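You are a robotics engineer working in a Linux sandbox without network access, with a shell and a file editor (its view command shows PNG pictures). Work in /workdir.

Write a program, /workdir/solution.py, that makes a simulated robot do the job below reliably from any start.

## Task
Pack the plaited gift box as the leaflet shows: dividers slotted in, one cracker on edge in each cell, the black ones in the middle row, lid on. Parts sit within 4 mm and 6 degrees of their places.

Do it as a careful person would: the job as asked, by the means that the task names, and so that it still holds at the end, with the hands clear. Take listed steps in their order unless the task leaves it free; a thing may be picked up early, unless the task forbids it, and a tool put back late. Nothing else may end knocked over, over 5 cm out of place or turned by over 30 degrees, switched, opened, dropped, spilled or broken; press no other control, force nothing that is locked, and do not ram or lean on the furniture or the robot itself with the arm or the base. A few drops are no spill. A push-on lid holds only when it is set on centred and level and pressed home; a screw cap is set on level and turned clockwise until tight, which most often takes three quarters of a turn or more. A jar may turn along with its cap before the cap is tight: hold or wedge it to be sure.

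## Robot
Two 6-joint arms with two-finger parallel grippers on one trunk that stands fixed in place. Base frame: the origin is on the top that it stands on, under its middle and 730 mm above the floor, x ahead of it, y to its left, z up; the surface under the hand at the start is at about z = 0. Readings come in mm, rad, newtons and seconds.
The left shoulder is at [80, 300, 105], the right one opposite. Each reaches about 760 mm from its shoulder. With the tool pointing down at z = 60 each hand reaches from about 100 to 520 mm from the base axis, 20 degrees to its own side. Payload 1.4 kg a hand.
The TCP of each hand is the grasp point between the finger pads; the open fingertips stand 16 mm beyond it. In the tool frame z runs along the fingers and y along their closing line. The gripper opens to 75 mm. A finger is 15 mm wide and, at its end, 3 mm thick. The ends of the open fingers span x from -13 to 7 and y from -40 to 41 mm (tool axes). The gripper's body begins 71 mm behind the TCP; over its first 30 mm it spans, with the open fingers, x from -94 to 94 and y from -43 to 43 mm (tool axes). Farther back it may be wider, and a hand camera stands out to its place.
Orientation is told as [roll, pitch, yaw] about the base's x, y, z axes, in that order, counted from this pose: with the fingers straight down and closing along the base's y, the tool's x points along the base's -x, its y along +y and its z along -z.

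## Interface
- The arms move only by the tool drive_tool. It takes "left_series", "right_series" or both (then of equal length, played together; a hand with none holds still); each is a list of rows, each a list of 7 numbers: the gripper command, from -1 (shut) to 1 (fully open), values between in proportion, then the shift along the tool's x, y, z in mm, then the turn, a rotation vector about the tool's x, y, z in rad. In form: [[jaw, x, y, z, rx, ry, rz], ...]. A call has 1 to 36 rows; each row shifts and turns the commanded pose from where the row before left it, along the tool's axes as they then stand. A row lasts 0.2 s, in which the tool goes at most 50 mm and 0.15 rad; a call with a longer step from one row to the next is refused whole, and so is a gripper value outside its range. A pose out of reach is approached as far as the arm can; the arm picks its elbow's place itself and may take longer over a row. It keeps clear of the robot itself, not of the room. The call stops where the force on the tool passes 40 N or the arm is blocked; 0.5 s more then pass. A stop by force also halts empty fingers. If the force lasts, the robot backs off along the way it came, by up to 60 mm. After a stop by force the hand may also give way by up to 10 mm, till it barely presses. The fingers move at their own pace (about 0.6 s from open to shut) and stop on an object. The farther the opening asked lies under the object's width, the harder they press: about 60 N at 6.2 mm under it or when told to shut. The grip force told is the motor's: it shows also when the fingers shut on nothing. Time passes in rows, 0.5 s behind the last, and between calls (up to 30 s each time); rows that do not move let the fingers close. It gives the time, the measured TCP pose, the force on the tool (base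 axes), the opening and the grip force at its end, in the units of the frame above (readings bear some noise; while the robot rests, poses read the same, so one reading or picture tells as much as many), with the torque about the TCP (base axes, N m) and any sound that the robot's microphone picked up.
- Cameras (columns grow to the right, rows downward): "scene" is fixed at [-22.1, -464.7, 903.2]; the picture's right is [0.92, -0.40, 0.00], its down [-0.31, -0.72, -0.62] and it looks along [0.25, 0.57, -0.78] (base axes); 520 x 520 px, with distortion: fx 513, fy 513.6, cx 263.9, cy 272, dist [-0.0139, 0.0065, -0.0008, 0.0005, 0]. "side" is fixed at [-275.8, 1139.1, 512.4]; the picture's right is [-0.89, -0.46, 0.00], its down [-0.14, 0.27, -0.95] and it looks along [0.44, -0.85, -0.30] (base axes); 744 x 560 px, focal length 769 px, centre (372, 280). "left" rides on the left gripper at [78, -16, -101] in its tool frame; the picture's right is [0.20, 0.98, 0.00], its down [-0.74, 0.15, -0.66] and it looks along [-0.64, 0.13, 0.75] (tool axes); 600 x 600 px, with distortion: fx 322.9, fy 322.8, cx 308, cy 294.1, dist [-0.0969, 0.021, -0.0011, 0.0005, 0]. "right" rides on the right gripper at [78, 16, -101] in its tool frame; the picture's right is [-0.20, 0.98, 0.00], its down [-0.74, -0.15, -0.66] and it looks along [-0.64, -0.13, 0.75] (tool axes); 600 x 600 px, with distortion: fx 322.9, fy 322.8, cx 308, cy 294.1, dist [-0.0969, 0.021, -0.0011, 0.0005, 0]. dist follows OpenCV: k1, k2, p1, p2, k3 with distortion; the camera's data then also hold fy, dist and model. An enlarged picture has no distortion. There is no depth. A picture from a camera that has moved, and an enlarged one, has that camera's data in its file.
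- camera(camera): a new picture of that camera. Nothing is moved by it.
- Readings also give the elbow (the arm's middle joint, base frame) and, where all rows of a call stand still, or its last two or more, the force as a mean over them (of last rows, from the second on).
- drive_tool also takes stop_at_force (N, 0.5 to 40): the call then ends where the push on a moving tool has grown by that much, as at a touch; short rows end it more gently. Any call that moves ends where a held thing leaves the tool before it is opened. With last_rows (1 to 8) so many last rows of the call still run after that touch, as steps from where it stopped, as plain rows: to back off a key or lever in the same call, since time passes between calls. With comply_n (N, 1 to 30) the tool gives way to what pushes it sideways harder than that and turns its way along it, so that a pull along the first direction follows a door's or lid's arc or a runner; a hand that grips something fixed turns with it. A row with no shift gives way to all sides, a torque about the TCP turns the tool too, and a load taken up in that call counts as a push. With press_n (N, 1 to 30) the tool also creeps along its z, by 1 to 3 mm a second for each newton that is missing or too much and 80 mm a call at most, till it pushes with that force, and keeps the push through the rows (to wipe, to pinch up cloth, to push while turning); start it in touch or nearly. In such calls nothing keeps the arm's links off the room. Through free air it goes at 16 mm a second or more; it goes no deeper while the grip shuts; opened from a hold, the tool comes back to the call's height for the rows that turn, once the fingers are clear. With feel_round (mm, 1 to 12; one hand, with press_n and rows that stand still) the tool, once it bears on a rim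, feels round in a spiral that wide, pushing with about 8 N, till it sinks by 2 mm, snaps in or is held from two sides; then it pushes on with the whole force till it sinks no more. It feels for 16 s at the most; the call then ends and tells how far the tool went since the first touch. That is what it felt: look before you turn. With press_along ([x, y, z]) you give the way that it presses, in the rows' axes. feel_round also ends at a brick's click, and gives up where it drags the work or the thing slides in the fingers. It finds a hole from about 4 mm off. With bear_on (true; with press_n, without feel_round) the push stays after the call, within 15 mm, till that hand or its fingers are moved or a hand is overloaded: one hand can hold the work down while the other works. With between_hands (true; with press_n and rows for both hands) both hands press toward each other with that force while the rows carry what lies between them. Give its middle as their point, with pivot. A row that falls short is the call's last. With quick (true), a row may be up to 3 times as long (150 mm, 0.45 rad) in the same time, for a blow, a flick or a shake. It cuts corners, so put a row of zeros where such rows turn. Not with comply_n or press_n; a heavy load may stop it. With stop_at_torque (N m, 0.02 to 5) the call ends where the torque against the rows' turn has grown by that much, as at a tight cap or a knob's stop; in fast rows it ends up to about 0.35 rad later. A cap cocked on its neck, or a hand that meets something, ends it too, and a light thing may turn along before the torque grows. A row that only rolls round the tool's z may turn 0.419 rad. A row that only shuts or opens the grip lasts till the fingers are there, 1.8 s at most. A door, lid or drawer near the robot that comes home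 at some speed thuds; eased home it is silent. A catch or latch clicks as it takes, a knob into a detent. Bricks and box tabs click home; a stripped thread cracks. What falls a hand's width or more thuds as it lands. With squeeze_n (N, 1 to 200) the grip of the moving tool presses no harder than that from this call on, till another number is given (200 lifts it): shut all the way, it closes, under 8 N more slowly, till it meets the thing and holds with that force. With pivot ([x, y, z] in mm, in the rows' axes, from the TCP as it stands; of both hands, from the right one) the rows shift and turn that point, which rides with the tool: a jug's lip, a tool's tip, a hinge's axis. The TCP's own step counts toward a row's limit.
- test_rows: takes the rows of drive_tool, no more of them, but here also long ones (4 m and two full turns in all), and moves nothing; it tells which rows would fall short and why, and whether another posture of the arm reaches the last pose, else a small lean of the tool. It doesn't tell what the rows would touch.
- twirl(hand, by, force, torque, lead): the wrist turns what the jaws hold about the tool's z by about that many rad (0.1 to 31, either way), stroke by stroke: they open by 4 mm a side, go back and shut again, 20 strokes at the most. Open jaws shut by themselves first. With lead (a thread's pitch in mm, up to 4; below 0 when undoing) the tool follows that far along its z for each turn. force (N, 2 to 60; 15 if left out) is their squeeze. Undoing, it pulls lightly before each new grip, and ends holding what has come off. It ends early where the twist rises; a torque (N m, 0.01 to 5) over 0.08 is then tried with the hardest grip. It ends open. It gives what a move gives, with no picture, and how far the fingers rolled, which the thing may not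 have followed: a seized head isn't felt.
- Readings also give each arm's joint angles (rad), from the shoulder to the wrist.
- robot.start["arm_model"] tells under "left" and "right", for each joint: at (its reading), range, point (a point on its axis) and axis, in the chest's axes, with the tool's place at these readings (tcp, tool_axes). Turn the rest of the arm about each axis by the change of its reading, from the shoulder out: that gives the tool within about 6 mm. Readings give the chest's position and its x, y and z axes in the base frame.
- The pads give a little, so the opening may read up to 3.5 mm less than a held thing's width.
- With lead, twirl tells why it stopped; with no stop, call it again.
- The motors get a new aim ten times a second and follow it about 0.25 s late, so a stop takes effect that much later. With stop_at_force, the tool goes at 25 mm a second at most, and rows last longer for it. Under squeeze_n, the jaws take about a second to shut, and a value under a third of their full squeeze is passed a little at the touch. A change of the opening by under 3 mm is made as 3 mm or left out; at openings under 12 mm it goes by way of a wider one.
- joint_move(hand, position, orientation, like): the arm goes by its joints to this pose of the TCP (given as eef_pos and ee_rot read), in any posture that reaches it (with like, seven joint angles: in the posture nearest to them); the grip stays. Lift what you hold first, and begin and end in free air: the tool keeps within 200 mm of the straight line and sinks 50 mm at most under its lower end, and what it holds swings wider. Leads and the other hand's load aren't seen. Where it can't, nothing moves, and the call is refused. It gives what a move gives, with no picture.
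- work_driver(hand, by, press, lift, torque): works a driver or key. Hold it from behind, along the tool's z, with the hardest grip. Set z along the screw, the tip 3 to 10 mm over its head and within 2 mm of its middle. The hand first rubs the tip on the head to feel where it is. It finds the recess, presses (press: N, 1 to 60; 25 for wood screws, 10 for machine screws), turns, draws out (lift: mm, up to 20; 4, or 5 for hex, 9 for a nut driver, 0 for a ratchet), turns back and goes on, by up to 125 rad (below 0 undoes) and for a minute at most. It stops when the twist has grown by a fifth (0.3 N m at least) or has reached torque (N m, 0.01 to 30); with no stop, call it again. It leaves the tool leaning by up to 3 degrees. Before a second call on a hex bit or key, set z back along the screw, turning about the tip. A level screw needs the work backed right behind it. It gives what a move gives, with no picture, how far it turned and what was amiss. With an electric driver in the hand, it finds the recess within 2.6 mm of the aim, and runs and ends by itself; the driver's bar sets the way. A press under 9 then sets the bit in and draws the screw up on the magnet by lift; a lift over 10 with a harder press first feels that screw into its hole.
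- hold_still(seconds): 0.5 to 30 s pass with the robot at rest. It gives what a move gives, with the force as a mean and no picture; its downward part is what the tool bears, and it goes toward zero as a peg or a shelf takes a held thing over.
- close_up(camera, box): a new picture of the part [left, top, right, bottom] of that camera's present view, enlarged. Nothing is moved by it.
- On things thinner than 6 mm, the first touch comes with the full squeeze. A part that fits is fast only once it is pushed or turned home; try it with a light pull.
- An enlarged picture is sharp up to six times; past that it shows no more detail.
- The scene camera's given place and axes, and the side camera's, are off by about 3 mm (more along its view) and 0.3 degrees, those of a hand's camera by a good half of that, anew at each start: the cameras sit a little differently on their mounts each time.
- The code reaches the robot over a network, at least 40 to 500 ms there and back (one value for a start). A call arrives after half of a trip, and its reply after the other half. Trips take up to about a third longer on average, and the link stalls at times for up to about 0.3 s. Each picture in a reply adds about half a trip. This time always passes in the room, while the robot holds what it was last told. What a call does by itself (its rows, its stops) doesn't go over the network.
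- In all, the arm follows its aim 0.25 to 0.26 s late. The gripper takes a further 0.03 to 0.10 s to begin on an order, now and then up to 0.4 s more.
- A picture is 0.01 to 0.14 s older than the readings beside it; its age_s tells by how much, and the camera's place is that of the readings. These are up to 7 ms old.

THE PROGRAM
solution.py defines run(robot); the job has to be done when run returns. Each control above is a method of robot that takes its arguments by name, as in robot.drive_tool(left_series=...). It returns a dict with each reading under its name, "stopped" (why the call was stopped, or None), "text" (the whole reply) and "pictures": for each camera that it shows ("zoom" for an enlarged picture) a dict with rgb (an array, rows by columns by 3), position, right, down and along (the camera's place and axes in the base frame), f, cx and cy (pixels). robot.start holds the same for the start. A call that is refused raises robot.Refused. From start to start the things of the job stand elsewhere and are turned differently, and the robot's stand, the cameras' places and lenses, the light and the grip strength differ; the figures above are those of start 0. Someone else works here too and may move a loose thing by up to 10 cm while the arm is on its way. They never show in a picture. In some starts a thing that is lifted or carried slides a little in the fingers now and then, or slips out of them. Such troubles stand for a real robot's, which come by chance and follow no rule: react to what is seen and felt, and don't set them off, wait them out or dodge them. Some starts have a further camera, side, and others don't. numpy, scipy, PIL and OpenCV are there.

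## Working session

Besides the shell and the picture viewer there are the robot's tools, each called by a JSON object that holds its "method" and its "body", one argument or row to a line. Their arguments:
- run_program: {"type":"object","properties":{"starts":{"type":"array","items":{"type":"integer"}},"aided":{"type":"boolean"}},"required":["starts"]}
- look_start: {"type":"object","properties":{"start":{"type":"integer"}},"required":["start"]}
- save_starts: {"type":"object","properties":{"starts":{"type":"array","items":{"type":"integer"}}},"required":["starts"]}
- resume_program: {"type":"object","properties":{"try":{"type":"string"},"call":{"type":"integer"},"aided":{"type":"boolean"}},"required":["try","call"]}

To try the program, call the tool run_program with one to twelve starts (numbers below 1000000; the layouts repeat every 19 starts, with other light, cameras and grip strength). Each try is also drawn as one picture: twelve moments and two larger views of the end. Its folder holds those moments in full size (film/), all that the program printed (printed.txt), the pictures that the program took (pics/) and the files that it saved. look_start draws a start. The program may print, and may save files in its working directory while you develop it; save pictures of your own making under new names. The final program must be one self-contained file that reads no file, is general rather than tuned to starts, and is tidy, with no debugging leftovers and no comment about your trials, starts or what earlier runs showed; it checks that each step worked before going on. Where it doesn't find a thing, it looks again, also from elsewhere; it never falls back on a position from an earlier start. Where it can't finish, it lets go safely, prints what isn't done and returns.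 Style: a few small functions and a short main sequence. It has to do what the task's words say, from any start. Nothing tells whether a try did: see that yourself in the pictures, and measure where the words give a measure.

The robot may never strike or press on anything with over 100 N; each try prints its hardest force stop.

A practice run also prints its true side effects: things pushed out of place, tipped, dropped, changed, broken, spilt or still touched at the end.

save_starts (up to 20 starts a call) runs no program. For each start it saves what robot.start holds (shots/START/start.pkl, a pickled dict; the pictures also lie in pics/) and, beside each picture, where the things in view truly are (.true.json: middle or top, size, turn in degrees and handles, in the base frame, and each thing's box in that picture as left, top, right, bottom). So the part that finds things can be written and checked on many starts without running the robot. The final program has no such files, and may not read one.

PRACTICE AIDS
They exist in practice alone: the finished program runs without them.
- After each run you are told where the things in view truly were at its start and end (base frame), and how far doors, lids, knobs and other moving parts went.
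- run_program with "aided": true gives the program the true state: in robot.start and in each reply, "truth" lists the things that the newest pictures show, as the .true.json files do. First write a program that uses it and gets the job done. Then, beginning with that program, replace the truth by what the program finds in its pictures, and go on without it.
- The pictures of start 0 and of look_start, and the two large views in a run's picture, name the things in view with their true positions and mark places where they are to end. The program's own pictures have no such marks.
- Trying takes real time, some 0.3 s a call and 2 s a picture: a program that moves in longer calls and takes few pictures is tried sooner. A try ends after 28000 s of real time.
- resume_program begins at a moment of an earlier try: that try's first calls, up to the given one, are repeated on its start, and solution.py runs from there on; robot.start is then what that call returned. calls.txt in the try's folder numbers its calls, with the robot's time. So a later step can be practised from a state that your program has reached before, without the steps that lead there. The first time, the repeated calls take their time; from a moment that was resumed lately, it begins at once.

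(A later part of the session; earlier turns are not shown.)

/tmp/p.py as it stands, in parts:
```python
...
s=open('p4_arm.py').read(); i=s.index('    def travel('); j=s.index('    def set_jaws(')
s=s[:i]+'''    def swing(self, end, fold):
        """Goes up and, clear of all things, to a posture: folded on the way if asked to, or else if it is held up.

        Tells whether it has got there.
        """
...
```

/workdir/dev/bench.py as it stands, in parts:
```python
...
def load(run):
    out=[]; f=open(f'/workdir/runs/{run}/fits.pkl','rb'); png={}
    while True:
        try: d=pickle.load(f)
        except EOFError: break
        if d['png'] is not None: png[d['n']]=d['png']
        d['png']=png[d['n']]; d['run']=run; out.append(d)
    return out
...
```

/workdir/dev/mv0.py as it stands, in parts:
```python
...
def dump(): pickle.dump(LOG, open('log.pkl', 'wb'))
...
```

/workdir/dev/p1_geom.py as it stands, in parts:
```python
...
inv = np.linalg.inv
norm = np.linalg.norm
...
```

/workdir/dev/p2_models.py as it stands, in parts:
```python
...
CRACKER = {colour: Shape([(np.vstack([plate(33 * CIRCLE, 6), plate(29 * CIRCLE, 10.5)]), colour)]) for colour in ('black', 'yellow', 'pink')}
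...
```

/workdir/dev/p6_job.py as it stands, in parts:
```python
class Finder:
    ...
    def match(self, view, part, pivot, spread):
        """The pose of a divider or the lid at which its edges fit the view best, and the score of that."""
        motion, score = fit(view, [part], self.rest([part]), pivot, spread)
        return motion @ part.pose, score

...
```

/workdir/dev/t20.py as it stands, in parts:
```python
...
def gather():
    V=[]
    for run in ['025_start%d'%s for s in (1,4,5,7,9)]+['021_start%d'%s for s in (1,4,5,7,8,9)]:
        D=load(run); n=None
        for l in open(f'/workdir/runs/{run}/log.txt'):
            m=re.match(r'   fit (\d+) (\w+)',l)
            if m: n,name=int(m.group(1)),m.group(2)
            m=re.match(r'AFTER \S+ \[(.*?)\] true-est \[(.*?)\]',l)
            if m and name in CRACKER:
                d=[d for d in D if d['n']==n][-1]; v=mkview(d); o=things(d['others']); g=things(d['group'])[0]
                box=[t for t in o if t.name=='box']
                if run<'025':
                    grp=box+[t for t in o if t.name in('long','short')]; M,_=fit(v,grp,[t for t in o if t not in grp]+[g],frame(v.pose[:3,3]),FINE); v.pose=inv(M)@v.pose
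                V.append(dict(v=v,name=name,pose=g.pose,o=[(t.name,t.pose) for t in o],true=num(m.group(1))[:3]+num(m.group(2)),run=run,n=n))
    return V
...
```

{"method": "run_program", "body": {
  "starts": [152,153,154,156,158,160,162,165,167,170],
  "aided": true
}}

```text
start 152: the program ran to its end; ended at 1384 s after 987 calls; force stops 0; side effects: none; picture: runs/060_start152/film.png
truly, at the start (base frame, mm): plaited lid middle [433.0, -148.0, 36.0], turned -78.0 degrees; long cream divider middle [449.0, 294.0, 27.0], turned -95.0 degrees; long cream divider middle [487.0, 290.0, 27.0], turned -95.0 degrees; short brown divider middle [411.0, 297.0, 27.0], turned -95.0 degrees; black fried cracker middle [149.0, 237.0, 38.0], turned -73.0 degrees; yellow fried cracker middle [202.0, 254.0, 38.0], turned -73.0 degrees; pink fried cracker middle [255.0, 271.0, 38.0], turned -73.0 degrees; pink fried cracker middle [134.0, -159.0, 38.0], turned -60.0 degrees; black fried cracker middle [183.0, -131.0, 38.0], turned -60.0 degrees; yellow fried cracker middle [231.0, -102.0, 38.0], turned -60.0 degrees; slotted block middle [449.0, 294.0, 9.0], turned -95.0 degrees; orange crank wheel middle [308.0, 445.0, 23.0], turned -90.0 degrees; cooling stand middle [202.0, 254.0, 17.0], turned -73.0 degrees; clear lid middle [445.0, 490.0, 13.0], turned -90.0 degrees; brass bush middle [235.0, 470.0, 5.0], turned -90.0 degrees; plaited gift box middle [290.0, 70.0, 32.0], turned -90.0 degrees
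truly, at the end (base frame, mm): plaited lid middle [291.0, 68.0, 78.0], turned -90.0 degrees; long cream divider middle [309.0, 69.0, 32.0], turned 90.0 degrees; long cream divider middle [274.0, 69.0, 32.0], turned 90.0 degrees; short brown divider middle [291.0, 69.0, 32.0], turned 180.0 degrees; black fried cracker middle [290.0, 108.0, 44.0], turned -90.0 degrees; yellow fried cracker middle [327.0, 109.0, 44.0], turned -90.0 degrees; pink fried cracker middle [255.0, 107.0, 44.0], turned -90.0 degrees; pink fried cracker middle [258.0, 27.0, 44.0], turned -90.0 degrees; black fried cracker middle [291.0, 27.0, 44.0], turned -90.0 degrees; yellow fried cracker middle [325.0, 27.0, 44.0], turned -91.0 degrees
yellow off [3.  1.  0.3] box; yellow off [ 2.6  3.8 -0.7] yellow;

start 153: the program ran to its end; ended at 1742 s after 1342 calls; force stops 0; side effects: none; picture: runs/060_start153/film.png
truly, at the start (base frame, mm): plaited lid middle [448.0, -90.0, 36.0], turned -80.0 degrees; long cream divider middle [439.0, 143.0, 27.0], turned -94.0 degrees; long cream divider middle [477.0, 141.0, 27.0], turned -94.0 degrees; short brown divider middle [401.0, 145.0, 27.0], turned -94.0 degrees; black fried cracker middle [176.0, 124.0, 38.0], turned -53.0 degrees; yellow fried cracker middle [221.0, 158.0, 38.0], turned -53.0 degrees; pink fried cracker middle [266.0, 191.0, 38.0], turned -53.0 degrees; pink fried cracker middle [190.0, -185.0, 38.0], turned -116.0 degrees; black fried cracker middle [240.0, -210.0, 38.0], turned -116.0 degrees; yellow fried cracker middle [290.0, -235.0, 38.0], turned -116.0 degrees; orange crank wheel middle [308.0, 345.0, 23.0], turned -90.0 degrees; clear lid middle [445.0, 390.0, 13.0], turned -90.0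 degrees; slotted block middle [439.0, 143.0, 9.0], turned -94.0 degrees; white gear middle [320.0, 440.0, 6.0], turned -90.0 degrees; cooling stand middle [240.0, -210.0, 17.0], turned -116.0 degrees; brass bush middle [235.0, 370.0, 5.0], turned -90.0 degrees
truly, at the end (base frame, mm): plaited lid middle [292.0, -32.0, 78.0], turned -90.0 degrees; long cream divider middle [308.0, -31.0, 32.0], turned -90.0 degrees; long cream divider middle [274.0, -31.0, 32.0], turned -90.0 degrees; short brown divider middle [291.0, -31.0, 32.0], turned 180.0 degrees; yellow fried cracker middle [324.0, 8.0, 44.0], turned -91.0 degrees; pink fried cracker middle [256.0, 7.0, 44.0], turned -90.0 degrees; pink fried cracker middle [256.0, -73.0, 44.0], turned -90.0 degrees; black fried cracker middle [291.0, -71.0, 44.0], turned -90.0 degrees; yellow fried cracker middle [326.0, -72.0, 44.0], turned -90.0 degrees
long it does not go in; short it does not go in; yellow off [ 2.8  2.9 -0.5] box;

start 154: the program ran to its end; ended at 1250 s after 995 calls; force stops 0; side effects: none; picture: runs/060_start154/film.png
truly, at the start (base frame, mm): plaited lid middle [457.0, -212.0, 36.0], turned -92.0 degrees; long cream divider middle [461.0, 15.0, 27.0], turned -84.0 degrees; long cream divider middle [499.0, 19.0, 27.0], turned -84.0 degrees; short brown divider middle [423.0, 11.0, 27.0], turned -84.0 degrees; black fried cracker middle [239.0, 162.0, 38.0], turned -104.0 degrees; yellow fried cracker middle [293.0, 148.0, 38.0], turned -104.0 degrees; pink fried cracker middle [348.0, 135.0, 38.0], turned -104.0 degrees; pink fried cracker middle [225.0, -293.0, 38.0], turned -71.0 degrees; black fried cracker middle [278.0, -276.0, 38.0], turned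 -71.0 degrees; yellow fried cracker middle [332.0, -258.0, 38.0], turned -71.0 degrees; clear lid middle [445.0, 340.0, 13.0], turned -90.0 degrees; orange crank wheel middle [308.0, 295.0, 23.0], turned -90.0 degrees; white gear middle [320.0, 390.0, 6.0], turned -90.0 degrees; cooling stand middle [278.0, -276.0, 17.0], turned -71.0 degrees; brass bush middle [235.0, 320.0, 5.0], turned -90.0 degrees; cooling stand middle [293.0, 148.0, 17.0], turned -104.0 degrees
truly, at the end (base frame, mm): plaited lid middle [291.0, -80.0, 78.0], turned -90.0 degrees; long cream divider middle [309.0, -81.0, 32.0], turned -90.0 degrees; long cream divider middle [273.0, -81.0, 32.0], turned -90.0 degrees; short brown divider middle [291.0, -81.0, 32.0], turned 0.0 degrees; black fried cracker middle [291.0, -42.0, 44.0], turned -90.0 degrees; yellow fried cracker middle [327.0, -43.0, 44.0], turned -90.0 degrees; pink fried cracker middle [256.0, -40.0, 44.0], turned -90.0 degrees; pink fried cracker middle [255.0, -120.0, 44.0], turned 90.0 degrees; black fried cracker middle [289.0, -121.0, 44.0], turned 89.0 degrees; yellow fried cracker middle [324.0, -123.0, 44.0], turned 90.0 degrees
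yellow off [4.2 0.3 0. ] box; yellow off [ 3.  -1.6 -0.1] box;

start 156: the program ran to its end; ended at 1947 s after 1556 calls; force stops 0; side effects: none; picture: runs/060_start156/film.png
truly, at the start (base frame, mm): plaited lid middle [468.0, -190.0, 36.0], turned -91.0 degrees; long cream divider middle [449.0, 171.0, 27.0], turned -76.0 degrees; long cream divider middle [486.0, 180.0, 27.0], turned -76.0 degrees; short brown divider middle [412.0, 162.0, 27.0], turned -76.0 degrees; black fried cracker middle [146.0, 217.0, 38.0], turned -103.0 degrees; yellow fried cracker middle [201.0, 205.0, 38.0], turned -103.0 degrees; pink fried cracker middle [256.0, 192.0, 38.0], turned -103.0 degrees; pink fried cracker middle [249.0, -229.0, 38.0], turned -71.0 degrees; black fried cracker middle [302.0, -211.0, 38.0], turned -71.0 degrees; yellow fried cracker middle [355.0, -193.0, 38.0], turned -71.0 degrees; orange crank wheel middle [308.0, 395.0, 23.0], turned -90.0 degrees; cooling stand middle [302.0, -211.0, 17.0], turned -71.0 degrees; slotted block middle [449.0, 171.0, 9.0], turned -76.0 degrees; clear lid middle [445.0, 440.0, 13.0], turned -90.0 degrees; brass bush middle [235.0, 420.0, 5.0], turned -90.0 degrees; white gear middle [320.0, 490.0, 6.0], turned -90.0 degrees
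truly, at the end (base frame, mm): plaited lid middle [291.0, 18.0, 78.0], turned -91.0 degrees; long cream divider middle [308.0, 20.0, 32.0], turned -91.0 degrees; long cream divider middle [273.0, 20.0, 32.0], turned -91.0 degrees; short brown divider middle [290.0, 21.0, 32.0], turned -1.0 degrees; black fried cracker middle [289.0, 60.0, 44.0], turned -91.0 degrees; yellow fried cracker middle [324.0, 59.0, 44.0], turned -90.0 degrees; pink fried cracker middle [256.0, 61.0, 44.0], turned -91.0 degrees; pink fried cracker middle [253.0, -19.0, 44.0], turned -91.0 degrees; black fried cracker middle [290.0, -20.0, 44.0], turned 89.0 degrees; yellow fried cracker middle [325.0, -25.0, 44.0], turned 89.0 degrees
black off [-2.8  0.8  0.2] box; black off [-3.1 -0.5  0.2] box; yellow off [-4.   0.4  0.3] box; yellow off [-3.1  0.2  0.1] box; yellow off [-3.2 -1.4 -1.1] box; yellow off [-1.7 -3.9 -0.5] box; pink off [-2.4  2.4  0.4] box; pink off [-2.7 -2.1  0.4] box;

start 158: the program ran to its end; ended at 1251 s after 913 calls; force stops 0; side effects: none; picture: runs/060_start158/film.png
truly, at the start (base frame, mm): plaited lid middle [431.0, -603.0, 36.0], turned -64.0 degrees; long cream divider middle [453.0, -160.0, 27.0], turned -121.0 degrees; long cream divider middle [486.0, -179.0, 27.0], turned -121.0 degrees; short brown divider middle [421.0, -140.0, 27.0], turned -121.0 degrees; black fried cracker middle [166.0, -141.0, 38.0], turned -97.0 degrees; yellow fried cracker middle [222.0, -148.0, 38.0], turned -97.0 degrees; pink fried cracker middle [277.0, -155.0, 38.0], turned -97.0 degrees; pink fried cracker middle [165.0, -576.0, 38.0], turned -121.0 degrees; black fried cracker middle [213.0, -605.0, 38.0], turned -121.0 degrees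; yellow fried cracker middle [261.0, -633.0, 38.0], turned -121.0 degrees; blue gear bridge middle [405.0, 311.0, 19.0], turned -90.0 degrees; spinner base middle [295.0, 311.0, 77.0], turned -90.0 degrees; green axle cap middle [480.0, 240.0, 9.0], turned -90.0 degrees; plaited gift box middle [290.0, -380.0, 32.0], turned -90.0 degrees; small yellow gear middle [485.0, 170.0, 12.0], turned -90.0 degrees; slotted block middle [453.0, -160.0, 9.0], turned -121.0 degrees
truly, at the end (base frame, mm): plaited lid middle [290.0, -380.0, 78.0], turned -90.0 degrees; long cream divider middle [309.0, -381.0, 32.0], turned 90.0 degrees; long cream divider middle [274.0, -381.0, 32.0], turned 90.0 degrees; short brown divider middle [292.0, -381.0, 32.0], turned 180.0 degrees; black fried cracker middle [294.0, -339.0, 44.0], turned 90.0 degrees; yellow fried cracker middle [325.0, -342.0, 43.0], turned 90.0 degrees; pink fried cracker middle [255.0, -342.0, 44.0], turned 89.0 degrees; pink fried cracker middle [256.0, -422.0, 44.0], turned -90.0 degrees; black fried cracker middle [290.0, -422.0, 43.0], turned -90.0 degrees; yellow fried cracker middle [326.0, -423.0, 44.0], turned -90.0 degrees
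black off [ 2.1 -1.8 -2. ] black;

start 160: the program ran to its end; ended at 1861 s after 1090 calls; force stops 0; side effects: none; picture: runs/060_start160/film.png
truly, at the start (base frame, mm): plaited lid middle [446.0, -130.0, 36.0], turned -93.0 degrees; long cream divider middle [449.0, 124.0, 27.0], turned -101.0 degrees; long cream divider middle [486.0, 116.0, 27.0], turned -101.0 degrees; short brown divider middle [411.0, 131.0, 27.0], turned -101.0 degrees; black fried cracker middle [232.0, 200.0, 38.0], turned -122.0 degrees; yellow fried cracker middle [280.0, 170.0, 38.0], turned -122.0 degrees; pink fried cracker middle [327.0, 140.0, 38.0], turned -122.0 degrees; pink fried cracker middle [204.0, -206.0, 38.0], turned -106.0 degrees; black fried cracker middle [258.0, -221.0, 38.0], turned -106.0 degrees; yellow fried cracker middle [312.0, -237.0, 38.0], turned -106.0 degrees; orange crank wheel middle [308.0, 345.0, 23.0], turned -90.0 degrees; clear lid middle [445.0, 390.0, 13.0], turned -90.0 degrees; cooling stand middle [258.0, -221.0, 17.0], turned -106.0 degrees; white gear middle [320.0, 440.0, 6.0], turned -90.0 degrees; cooling stand middle [280.0, 170.0, 17.0], turned -122.0 degrees; slotted block middle [449.0, 124.0, 9.0], turned -101.0 degrees
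truly, at the end (base frame, mm): plaited lid middle [290.0, -32.0, 78.0], turned -90.0 degrees; long cream divider middle [307.0, -31.0, 32.0], turned -90.0 degrees; long cream divider middle [272.0, -31.0, 32.0], turned -90.0 degrees; short brown divider middle [290.0, -30.0, 32.0], turned 0.0 degrees; black fried cracker middle [289.0, 10.0, 44.0], turned -90.0 degrees; yellow fried cracker middle [323.0, 9.0, 44.0], turned -91.0 degrees; pink fried cracker middle [255.0, 9.0, 44.0], turned -90.0 degrees; pink fried cracker middle [254.0, -72.0, 44.0], turned -90.0 degrees; black fried cracker middle [290.0, -72.0, 44.0], turned -91.0 degrees
yellow off [-0.5  3.5 -0.2] box; yellow off [ 1.8  3.1 -0. ] box; yellow off [ 3.  -1.7  0.2] box;

start 162: the program ran to its end; ended at 1245 s after 811 calls; force stops 0; side effects: none; picture: runs/060_start162/film.png
truly, at the start (base frame, mm): plaited lid middle [446.0, -217.0, 36.0], turned -96.0 degrees; long cream divider middle [459.0, 114.0, 27.0], turned -80.0 degrees; long cream divider middle [496.0, 121.0, 27.0], turned -80.0 degrees; short brown divider middle [421.0, 108.0, 27.0], turned -80.0 degrees; black fried cracker middle [139.0, 152.0, 38.0], turned -58.0 degrees; yellow fried cracker middle [186.0, 182.0, 38.0], turned -58.0 degrees; pink fried cracker middle [234.0, 212.0, 38.0], turned -58.0 degrees; pink fried cracker middle [180.0, -187.0, 38.0], turned -120.0 degrees; black fried cracker middle [229.0, -215.0, 38.0], turned -120.0 degrees; yellow fried cracker middle [277.0, -243.0, 38.0], turned -120.0 degrees; orange crank wheel middle [308.0, 345.0, 23.0], turned -90.0 degrees; clear lid middle [445.0, 390.0, 13.0], turned -90.0 degrees; white gear middle [320.0,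 440.0, 6.0], turned -90.0 degrees; brass bush middle [235.0, 370.0, 5.0], turned -90.0 degrees; cooling stand middle [229.0, -215.0, 17.0], turned -120.0 degrees; slotted block middle [459.0, 114.0, 9.0], turned -80.0 degrees
truly, at the end (base frame, mm): plaited lid middle [291.0, -32.0, 78.0], turned -90.0 degrees; long cream divider middle [307.0, -32.0, 32.0], turned -90.0 degrees; long cream divider middle [272.0, -32.0, 32.0], turned -90.0 degrees; short brown divider middle [289.0, -32.0, 32.0], turned 0.0 degrees; black fried cracker middle [289.0, 10.0, 44.0], turned -90.0 degrees; yellow fried cracker middle [325.0, 11.0, 44.0], turned -90.0 degrees; pink fried cracker middle [255.0, 9.0, 44.0], turned -89.0 degrees; pink fried cracker middle [256.0, -71.0, 44.0], turned -89.0 degrees; black fried cracker middle [290.0, -71.0, 44.0], turned -90.0 degrees; yellow fried cracker middle [323.0, -69.0, 44.0], turned -90.0 degrees

start 165: the program ran to its end; ended at 1190 s after 899 calls; force stops 0; side effects: none; picture: runs/060_start165/film.png
truly, at the start (base frame, mm): plaited lid middle [453.0, -162.0, 36.0], turned -99.0 degrees; long cream divider middle [444.0, 61.0, 27.0], turned -94.0 degrees; long cream divider middle [482.0, 58.0, 27.0], turned -94.0 degrees; short brown divider middle [406.0, 64.0, 27.0], turned -94.0 degrees; black fried cracker middle [225.0, 144.0, 38.0], turned -95.0 degrees; yellow fried cracker middle [281.0, 139.0, 38.0], turned -95.0 degrees; pink fried cracker middle [337.0, 135.0, 38.0], turned -95.0 degrees; pink fried cracker middle [202.0, -291.0, 38.0], turned -121.0 degrees; black fried cracker middle [250.0, -320.0, 38.0], turned -121.0 degrees; yellow fried cracker middle [298.0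, -349.0, 38.0], turned -121.0 degrees; clear lid middle [445.0, 340.0, 13.0], turned -90.0 degrees; orange crank wheel middle [308.0, 295.0, 23.0], turned -90.0 degrees; white gear middle [320.0, 390.0, 6.0], turned -90.0 degrees; cooling stand middle [250.0, -320.0, 17.0], turned -121.0 degrees; brass bush middle [235.0, 320.0, 5.0], turned -90.0 degrees; red rubber pad middle [245.0, 395.0, 5.0], turned -90.0 degrees
truly, at the end (base frame, mm): plaited lid middle [291.0, -81.0, 78.0], turned -90.0 degrees; long cream divider middle [309.0, -81.0, 32.0], turned -90.0 degrees; long cream divider middle [274.0, -81.0, 32.0], turned -90.0 degrees; short brown divider middle [291.0, -82.0, 32.0], turned 0.0 degrees; yellow fried cracker middle [327.0, -43.0, 44.0], turned -90.0 degrees; pink fried cracker middle [255.0, -43.0, 43.0], turned -90.0 degrees; pink fried cracker middle [256.0, -121.0, 43.0], turned -90.0 degrees; black fried cracker middle [291.0, -122.0, 44.0], turned -90.0 degrees; yellow fried cracker middle [327.0, -122.0, 44.0], turned -90.0 degrees
pink off [-3.6 -0.9 -0.4] box;

start 167: the program ran to its end; ended at 1260 s after 881 calls; force stops 0; side effects: none; picture: runs/060_start167/film.png
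truly, at the start (base frame, mm): plaited lid middle [456.0, -377.0, 36.0], turned 81.0 degrees; long cream divider middle [450.0, -138.0, 27.0], turned -92.0 degrees; long cream divider middle [488.0, -139.0, 27.0], turned -92.0 degrees; short brown divider middle [412.0, -137.0, 27.0], turned -92.0 degrees; black fried cracker middle [239.0, -180.0, 38.0], turned -63.0 degrees; yellow fried cracker middle [289.0, -154.0, 38.0], turned -63.0 degrees; pink fried cracker middle [339.0, -128.0, 38.0], turned -63.0 degrees; pink fried cracker middle [138.0, -570.0, 38.0], turned -119.0 degrees; black fried cracker middle [188.0, -597.0, 38.0], turned -119.0 degrees; yellow fried cracker middle [237.0, -624.0, 38.0], turned -119.0 degrees; blue gear bridge middle [405.0, 311.0, 19.0], turned -90.0 degrees; spinner base middle [295.0, 311.0, 77.0], turned -90.0 degrees; green axle cap middle [480.0, 240.0, 9.0], turned -90.0 degrees; plaited gift box middle [290.0, -380.0, 32.0], turned -90.0 degrees; small yellow gear middle [485.0, 170.0, 12.0], turned -90.0 degrees; slotted block middle [450.0, -138.0, 9.0], turned -92.0 degrees
truly, at the end (base frame, mm): plaited lid middle [292.0, -381.0, 78.0], turned 90.0 degrees; long cream divider middle [309.0, -381.0, 32.0], turned 90.0 degrees; long cream divider middle [273.0, -381.0, 32.0], turned 90.0 degrees; short brown divider middle [291.0, -381.0, 32.0], turned -180.0 degrees; black fried cracker middle [291.0, -339.0, 44.0], turned -90.0 degrees; yellow fried cracker middle [326.0, -341.0, 44.0], turned -90.0 degrees; pink fried cracker middle [255.0, -341.0, 44.0], turned -90.0 degrees; pink fried cracker middle [255.0, -421.0, 44.0], turned -90.0 degrees; black fried cracker middle [288.0, -422.0, 44.0], turned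 -90.0 degrees; yellow fried cracker middle [326.0, -420.0, 44.0], turned -90.0 degrees
black off [-3.7  2.9 -0.3] box;

start 170: the program ran to its end; ended at 1522 s after 1062 calls; force stops 0; side effects: none; picture: runs/060_start170/film.png
truly, at the start (base frame, mm): plaited lid middle [420.0, -230.0, 36.0], turned -90.0 degrees; long cream divider middle [405.0, 144.0, 27.0], turned -96.0 degrees; long cream divider middle [443.0, 140.0, 27.0], turned -96.0 degrees; short brown divider middle [367.0, 148.0, 27.0], turned -96.0 degrees; black fried cracker middle [184.0, 181.0, 38.0], turned -66.0 degrees; yellow fried cracker middle [235.0, 204.0, 38.0], turned -66.0 degrees; pink fried cracker middle [286.0, 226.0, 38.0], turned -66.0 degrees; pink fried cracker middle [211.0, -221.0, 38.0], turned -84.0 degrees; black fried cracker middle [266.0, -215.0, 38.0], turned -84.0 degrees; yellow fried cracker middle [322.0, -210.0, 38.0], turned -84.0 degrees; clear lid middle [395.0, 390.0, 13.0], turned -90.0 degrees; orange crank wheel middle [258.0, 345.0, 23.0], turned -90.0 degrees; slotted block middle [405.0, 144.0, 9.0], turned -96.0 degrees; cooling stand middle [266.0, -215.0, 17.0], turned -84.0 degrees; cooling stand middle [235.0, 204.0, 17.0], turned -66.0 degrees; white gear middle [270.0, 440.0, 6.0], turned -90.0 degrees
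truly, at the end (base frame, mm): plaited lid middle [239.0, -32.0, 78.0], turned -90.0 degrees; long cream divider middle [257.0, -32.0, 32.0], turned -90.0 degrees; long cream divider middle [222.0, -32.0, 32.0], turned -90.0 degrees; short brown divider middle [239.0, -32.0, 32.0], turned 0.0 degrees; yellow fried cracker middle [273.0, 10.0, 44.0], turned -90.0 degrees; pink fried cracker middle [205.0, 10.0, 44.0], turned -90.0 degrees; pink fried cracker middle [203.0, -72.0, 44.0], turned -89.0 degrees; black fried cracker middle [239.0, -71.0, 44.0], turned -90.0 degrees; yellow fried cracker middle [274.0, -70.0, 44.0], turned -90.0 degrees
black off [-2.7 -1.  -1.6] black; black off [-1.6  3.1 -0.8] black; pink off [-1.7  2.7 -0.3] box;
```

```bash
cd /workdir; cat > dev/an4.py <<'E'
import sys,re,glob,pickle,numpy as np
np.set_printoptions(precision=1,suppress=True,linewidth=200,sign=' ',floatmode='fixed')
def vec(s): return np.array(s.split(),float)
R=[]
for f in sorted(sum([glob.glob('/workdir/runs/%s*/log.txt'%a) for a in sys.argv[2:]],[])):
    F=[]; h=open(f.replace('log.txt','finds.pkl'),'rb')
    while True:
        try: d=pickle.load(h); d.pop('views'); F.append(d)
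        except EOFError: break
    k=-1; err=None; first=None
    for l in open(f):
        if l.startswith('== '): name,side=l.split()[1:3]; z=vec(re.findall(r'\[(.*?)\]',l)[1])[2]; first=None; err=None
        if l.startswith('GRIP'): grip=vec(re.findall(r'\[(.*?)\]',l)[0])
        if l.startswith('ERR') and 'true-est' in l:
            err=[vec(v) for v in re.findall(r'\[(.*?)\]',l)]; first=first or err
        if l.startswith('FOUND'):
            k+=1; d=F[k]
            if name in('black','yellow','pink') and err and d['truth']:
                B=[s for s in d['seen'] if s[0]=='plaited gift box'][-1]; box=d['box']; est=d['part'][2][:3,3]
                off=(np.array(B[1])-box[:3,3])*(1,1,0); T=min(d['truth'],key=lambda t:np.linalg.norm(t['centre']-off-est))
                tb=(T['centre']-off-box[:3,3])@box[:3,:3]; eb=(est-box[:3,3])@box[:3,:3]; g=np.array([40.25*np.sign(tb[0]),{'black':0,'yellow':35,'pink':-35}[name],43])
                R.append(dict(run=f.split('/')[-2][9:],name=name,side=side,re=z>41,grip=grip,first=first[1],err=err[0][:3],te=err[1],true=tb-g,est=eb-g,g=g)); err=None
if sys.argv[1]!='-':
    for r in R:
        if eval(sys.argv[1]): print(r['run'],r['name'][0],r['side'][0],'R' if r['re'] else ' ','x%+d'%np.sign(r['g'][0]),'hold',r['first'],'err',r['err'],'te',r['te'],'true',r['true'][:2],'est',r['est'])
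for re_ in (0,1):
    Q=[r for r in R if r['re']==re_]
    if not Q: continue
    A=lambda k:np.array([r[k] for r in Q]); rms=lambda a:(a**2).mean(0)**.5
    print('re' if re_ else 'first',len(Q),'hold',rms(A('first')),'err',rms(A('err')),'te',rms(A('te')),'before',rms(A('err')+A('te')),'true',rms(A('true')),'est-true',rms(A('est')-A('true')),'>3.7:',(np.linalg.norm(A('true')[:,:2],axis=1)>3.7).sum())
pickle.dump(R,open('/tmp/R.pkl','wb'))
E
python3 dev/an4.py "np.linalg.norm(r['true'][:2])>2.8 or np.linalg.norm(r['est'][:2])>2.9" 060
```

```text
152 y l   x-1 hold [ 1.2 -0.7  0.5] err [ 0.8  0.1  1.3] te [ 1.7 -0.8  0.7] true [ 2.6  0.3] est [ 3.0  1.0  0.3]
152 y l   x+1 hold [ 0.5 -1.8  1.5] err [ 0.8  0.2  0.4] te [ 1.3 -1.6  1.6] true [ 1.1 -0.4] est [ 2.6  3.8 -0.7]
152 y l R x+1 hold [-1.1  1.7  0.1] err [-0.4  0.1  0.8] te [ 0.3  1.2  0.2] true [ 2.1 -1.4] est [ 2.1  2.1 -0.1]
152 p l   x+1 hold [-0.3  1.7  3.0] err [-0.1  0.6  0.4] te [ 1.6  1.0  2.6] true [ 1.5  1.6] est [-1.4  2.9  0.2]
153 y l   x-1 hold [ 1.6 -0.5  0.8] err [ 0.5  0.6 -0.8] te [ 0.8 -0.5  0.8] true [ 2.3  0.0] est [ 2.8  2.9 -0.5]
154 y r   x-1 hold [ 1.9  0.6  3.9] err [ 0.7 -0.6 -0.7] te [ 2.3 -0.7  1.7] true [ 3.0  0.8] est [ 1.3  1.4 -0.2]
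154 y r   x+1 hold [-0.7 -0.4  2.0] err [-0.2 -0.1  0.1] te [-0.4 -0.2  1.9] true [ 0.5  0.3] est [ 4.2  0.3  0.0]
154 y r R x+1 hold [-1.9  0.2  1.0] err [ 0.8  0.7  0.9] te [-1.3 -1.5  1.1] true [-0.5 -1.7] est [ 3.0 -1.6 -0.1]
156 b l R x-1 hold [-1.4 -1.0  0.3] err [ 0.1  0.8  1.4] te [-1.9 -0.8 -0.4] true [-1.8 -1.0] est [-3.1 -0.5  0.2]
156 y l   x-1 hold [-2.2 -0.0 -0.2] err [ 0.1  0.0  0.7] te [-1.9 -0.0 -0.7] true [-1.7  0.0] est [-4.0  0.4  0.3]
156 y l R x-1 hold [-0.5  0.3  0.2] err [ 0.0 -0.3  0.7] te [-0.8  0.3 -0.7] true [-0.7  0.0] est [-3.1  0.2  0.1]
156 y r   x+1 hold [ 0.7  0.2 -0.9] err [ 0.3  0.9  0.7] te [ 0.9  0.1 -0.3] true [-2.2 -1.0] est [-3.2 -1.4 -1.1]
156 y r R x+1 hold [-0.3 -2.0  1.9] err [-0.2 -0.6 -0.7] te [-0.0 -2.4  2.7] true [-0.2 -5.0] est [-1.7 -3.9 -0.5]
156 y r R x+1 hold [ 0.7 -1.9  4.5] err [-0.6  0.5  1.1] te [ 0.4 -1.5  4.9] true [ 3.8 -0.0] est [ 2.1  0.9 -0.2]
156 p r   x+1 hold [-2.8 -1.1 -0.2] err [-0.1  0.6  1.4] te [-3.2  0.4 -0.4] true [-3.3  1.0] est [-2.4  2.4  0.4]
156 p l R x+1 hold [-2.9 -0.2 -2.0] err [-0.1 -0.7  0.5] te [-4.1 -1.4  0.5] true [-4.3 -4.0] est [-2.7 -2.1  0.4]
156 p l R x+1 hold [-2.8  0.6 -2.6] err [ 0.8 -0.2  0.4] te [-4.1 -0.8  0.7] true [-2.3 -2.0] est [-1.1 -0.4  0.1]
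158 b r   x-1 hold [ 0.5 -1.2  2.6] err [-0.1 -0.3  0.7] te [-0.2 -1.6  2.3] true [-0.8  2.8] est [-0.5  1.9 -2.4]
158 p r   x-1 hold [-0.8 -1.9  2.6] err [-0.2  0.8 -0.7] te [-1.2  0.3  1.7] true [ 1.4 -1.1] est [ 0.1 -3.0 -0.5]
160 y l   x-1 hold [ 0.4 -0.2  2.3] err [ 0.5  0.1  0.3] te [ 1.0  0.1  1.7] true [ 1.5  1.3] est [-0.5  3.5 -0.2]
160 y r   x+1 hold [ 2.2 -1.3  0.5] err [ 0.0  0.3  1.7] te [ 2.0 -0.6  1.3] true [ 3.0 -0.3] est [ 1.8  3.1 -0.0]
160 y r R x+1 hold [ 2.8 -2.8 -0.3] err [ 1.1 -0.3 -0.2] te [ 2.9 -2.0  1.2] true [ 4.0 -2.3] est [ 3.0 -1.7  0.2]
162 y r   x+1 hold [-1.0 -0.6  1.6] err [-0.8 -0.8 -0.3] te [-1.4 -0.3  2.2] true [-2.2 -2.1] est [-0.4 -0.1  0.2]
165 p r   x+1 hold [ 0.2  2.4  0.3] err [-0.1 -0.9 -0.4] te [-0.1 -0.0  1.4] true [-4.2 -1.9] est [-3.6 -0.9 -0.4]
167 b r   x+1 hold [-1.1 -0.4  2.8] err [-0.6  0.5 -0.5] te [-1.7  0.5  2.0] true [-3.3 -0.1] est [-3.7  2.9 -0.3]
167 b r R x+1 hold [ 0.6 -1.3  1.1] err [-0.2 -0.4  0.3] te [ 0.9 -0.7  0.7] true [ 0.7 -3.1] est [-0.2 -0.6  0.0]
170 b r R x-1 hold [-1.7  1.1  1.4] err [ 0.4 -0.3  0.1] te [-3.2  1.4  1.9] true [ 0.3  2.1] est [-1.6  3.1 -0.8]
170 p r   x+1 hold [-0.7 -0.5  1.5] err [-0.3  0.4  1.0] te [-2.0  0.5 -1.0] true [-2.4  1.9] est [-1.7  2.7 -0.3]
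first 61 hold [ 1.4  1.0  1.8] err [ 0.5  0.6  1.0] te [ 1.3  0.6  1.6] before [ 1.5  0.8  1.9] true [ 1.7  1.0  0.6] est-true [ 1.3  1.5  1.0] >3.7: 1
re 21 hold [ 1.5  1.3  1.5] err [ 0.5  0.5  1.0] te [ 1.8  1.1  1.5] before [ 1.8  1.2  2.0] true [ 1.9  2.0  0.4] est-true [ 1.5  1.6  0.6] >3.7: 4
```

```bash
cd /workdir/dev; cat > an5.py <<'E'
from bench import *
import re,glob
np.set_printoptions(precision=1,suppress=True,linewidth=200,sign=' ',floatmode='fixed')
vec=lambda s:np.array(s.split(),float)
def recs(f):
    h=open(f,'rb')
    while True:
        try: yield pickle.load(h)
        except EOFError: return
R=[]
for f in sorted(sum([glob.glob('/workdir/runs/%s*/log.txt'%a) for a in sys.argv[1:]],[])):
    run=f.split('/')[-2]; V={}
    for d in recs(f.replace('log.txt','fits.pkl')): d.pop('png'); d.pop('clear'); V.setdefault(d['n'],[]).append(d)
    F=[{k:v for k,v in d.items() if k!='views'} for d in recs(f.replace('log.txt','finds.pkl'))]; k=-1; cur=None
    for l in open(f):
        m=re.match(r'   fit (\d+) ',l)
        if m: n=int(m[1])
        if l.startswith('== '):
            name,side=l.split()[1:3]; cur=dict(run=run,name=name,side=side,te=[],p0=vec(re.findall(r'\[(.*?)\]',l)[1])) if name in CRACKER else None
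        if cur is not None:
            if l.startswith('GRIP'): cur['pickn']=n; cur['grip']=vec(re.findall(r'\[(.*?)\]',l)[0])
            if l.startswith('ERR') and 'true-est' in l: e,t=[vec(v) for v in re.findall(r'\[(.*?)\]',l)]; cur['te'].append(t); cur['err']=e; cur['n']=n
        if l.startswith('FOUND'):
            k+=1; d=F[k]
            if cur and cur['te'] and d['truth']:
                B=[s for s in d['seen'] if s[0]=='plaited gift box'][-1]; box=d['box']; est=d['part'][2][:3,3]
                off=(np.array(B[1])-box[:3,3])*(1,1,0); T=min(d['truth'],key=lambda t:norm(t['centre']-off-est))
                tb=(T['centre']-off-box[:3,3])@box[:3,:3]; g=np.array([40.25*np.sign(tb[0]),{'black':0,'yellow':35,'pink':-35}[name],43])
                v=V[cur['n']][0]; cam=v['M'] is not None and inv(v['M'])@v['pose']; P=min((p for nm,s,p in v['others'] if nm==name),key=lambda p:norm(p[:3,3]-est))
                c=inv(P)@v['pose']; s=np.sign(c[0,3]); sb=s*np.sign(P[:3,0]@box[:3,0])
                pv=V[cur['pickn']][0]; PP=min((p for nm,sh,p in pv['group']+pv['others'] if nm==name),key=lambda p:norm(p[:3,3]-cur['p0']))
                R.append(dict(cur,re=cur['p0'][2]>41,s=s,cam=c[:3,3]*(s,s,1),te=np.mean(cur['te'][:-2],0)*(s,s,1),last=np.mean(cur['te'][-2:],0)*(s,s,1),err=cur['err'][:3]*(s,s,1),true=(tb-g)*(sb,sb,1),est=((est-box[:3,3])@box[:3,:3]-g)*(sb,sb,1),g=g*(sb,sb,1),spin=np.degrees(np.arcsin(PP[2,0])),gr=cur['grip']))
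                cur=None
pickle.dump(R,open('/tmp/R.pkl','wb'))
def show(t,Q):
    if Q: A=lambda k:np.array([r[k] for r in Q]); j=A('true')-A('err')-A('last'); print('%-9s%3d'%(t,len(Q)),'te',A('te').mean(0),A('te').std(0),'jump',j.mean(0),j.std(0),'true',A('true').mean(0)[:2],A('true').std(0)[:2],'est-true',(A('est')-A('true')).mean(0)[:2],(A('est')-A('true')).std(0)[:2])
Q=[r for r in R if not r['re']]; show('first',Q); show('re',[r for r in R if r['re']])
for s in('left','right'): show(s,[r for r in Q if r['side']==s])
for s in CRACKER: show(s,[r for r in Q if r['name']==s])
show('spin',[r for r in Q if abs(r['spin'])>10]); show('nospin',[r for r in Q if abs(r['spin'])<10])
show('camfar',[r for r in Q if r['cam'][0]>60]); show('camnear',[r for r in Q if r['cam'][0]<=60]); show('cell+',[r for r in Q if r['g'][0]>0]); show('cell-',[r for r in Q if r['g'][0]<0])
for run in sorted({r['run'] for r in Q}): print(run[9:],*[(s[0],np.array([r['te'][0] for r in Q if r['run']==run and r['side']==s])) for s in('left','right')])
E
PYTHONPATH=.:$PYTHONPATH python3 an5.py 060 | sed 's/array//g'
```

```text
first     61 te [-0.2 -0.1  1.3] [ 1.3  0.6  1.0] jump [ 0.0  0.1 -1.2] [ 0.8  0.6  1.1] true [-0.4 -0.1] [ 1.6  1.0] est-true [-0.0 -0.1] [ 1.3  1.5]
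re        21 te [ 0.3  0.0  0.8] [ 1.5  1.1  1.2] jump [ 0.4  0.2 -1.3] [ 1.3  1.0  1.3] true [ 0.7  0.2] [ 1.7  2.0] est-true [ 0.1 -0.5] [ 1.5  1.5]
left      20 te [-0.4  0.1  1.2] [ 0.9  0.5  0.7] jump [-0.2 -0.2 -0.8] [ 0.6  0.6  1.1] true [-0.8 -0.0] [ 1.3  0.9] est-true [ 0.3 -1.2] [ 1.2  1.0]
right     41 te [-0.2 -0.2  1.3] [ 1.4  0.5  1.1] jump [ 0.1  0.2 -1.3] [ 0.8  0.6  1.1] true [-0.2 -0.1] [ 1.7  1.0] est-true [-0.2  0.4] [ 1.3  1.4]
black     21 te [ 0.0 -0.2  1.6] [ 1.3  0.5  0.9] jump [ 0.1  0.0 -1.1] [ 0.7  0.5  1.3] true [ 0.2 -0.2] [ 1.2  1.1] est-true [-0.4  0.3] [ 1.0  1.4]
yellow    20 te [ 0.0 -0.2  1.1] [ 1.1  0.5  1.0] jump [ 0.1  0.1 -1.2] [ 0.5  0.7  0.9] true [-0.2  0.0] [ 1.8  0.8] est-true [-0.2 -0.2] [ 1.6  1.7]
pink      20 te [-0.7 -0.0  1.2] [ 1.2  0.6  0.9] jump [-0.2  0.1 -1.2] [ 1.0  0.6  1.1] true [-1.2 -0.0] [ 1.3  1.0] est-true [ 0.5 -0.5] [ 0.9  1.2]
spin       2 te [-0.0 -0.2  1.6] [ 0.2  1.1  0.9] jump [-1.5 -0.9 -1.5] [ 2.5  0.1  0.8] true [-1.7 -2.4] [ 2.5  0.5] est-true [ 0.2  1.0] [ 0.4  0.0]
nospin    59 te [-0.2 -0.1  1.3] [ 1.3  0.5  1.0] jump [ 0.1  0.1 -1.2] [ 0.6  0.6  1.1] true [-0.3  0.0] [ 1.5  0.9] est-true [-0.0 -0.1] [ 1.3  1.5]
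camfar    61 te [-0.2 -0.1  1.3] [ 1.3  0.6  1.0] jump [ 0.0  0.1 -1.2] [ 0.8  0.6  1.1] true [-0.4 -0.1] [ 1.6  1.0] est-true [-0.0 -0.1] [ 1.3  1.5]
cell+     43 te [-0.2 -0.1  1.2] [ 1.1  0.5  1.0] jump [-0.1 -0.0 -1.0] [ 0.8  0.6  1.0] true [-0.5 -0.1] [ 1.6  1.0] est-true [ 0.1  0.1] [ 1.2  1.4]
cell-     18 te [-0.4 -0.2  1.6] [ 1.5  0.7  1.0] jump [ 0.2  0.2 -1.7] [ 0.6  0.7  1.2] true [-0.2 -0.1] [ 1.6  0.8] est-true [-0.3 -0.6] [ 1.4  1.6]
152 ('l', ([-1.4, -0.8, -1.6, -0.6])) ('r', ([ 2.5,  2.7]))
153 ('l', ([-0.9, -1.1, -1.0, -1.0])) ('r', ([-1.1, -0.1]))
154 ('l', ([-0.5, -0.6])) ('r', ([-0.8,  1.7,  0.8, -0.5]))
156 ('l', ([ 1.8])) ('r', ([-2.6, -0.0, -1.0, -3.7, -3.0]))
158 ('l', ([], dtype=float64)) ('r', ([-1.4,  0.1, -1.1, -1.5, -0.9, -0.7, -2.2]))
160 ('l', ([-0.1, -0.9,  0.1])) ('r', ([ 1.5,  2.2,  0.9]))
162 ('l', ([-0.2, -0.2])) ('r', ([-0.8, -1.0, -0.5, -1.2]))
165 ('l', ([-0.7, -1.0])) ('r', ([ 0.8,  1.1,  0.5, -0.2]))
167 ('l', ([], dtype=float64)) ('r', ([ 1.6,  1.3, -0.1,  0.4,  0.0, -0.7]))
170 ('l', ([ 0.8,  2.0])) ('r', ([ 1.0,  0.1,  0.3, -0.8]))
```

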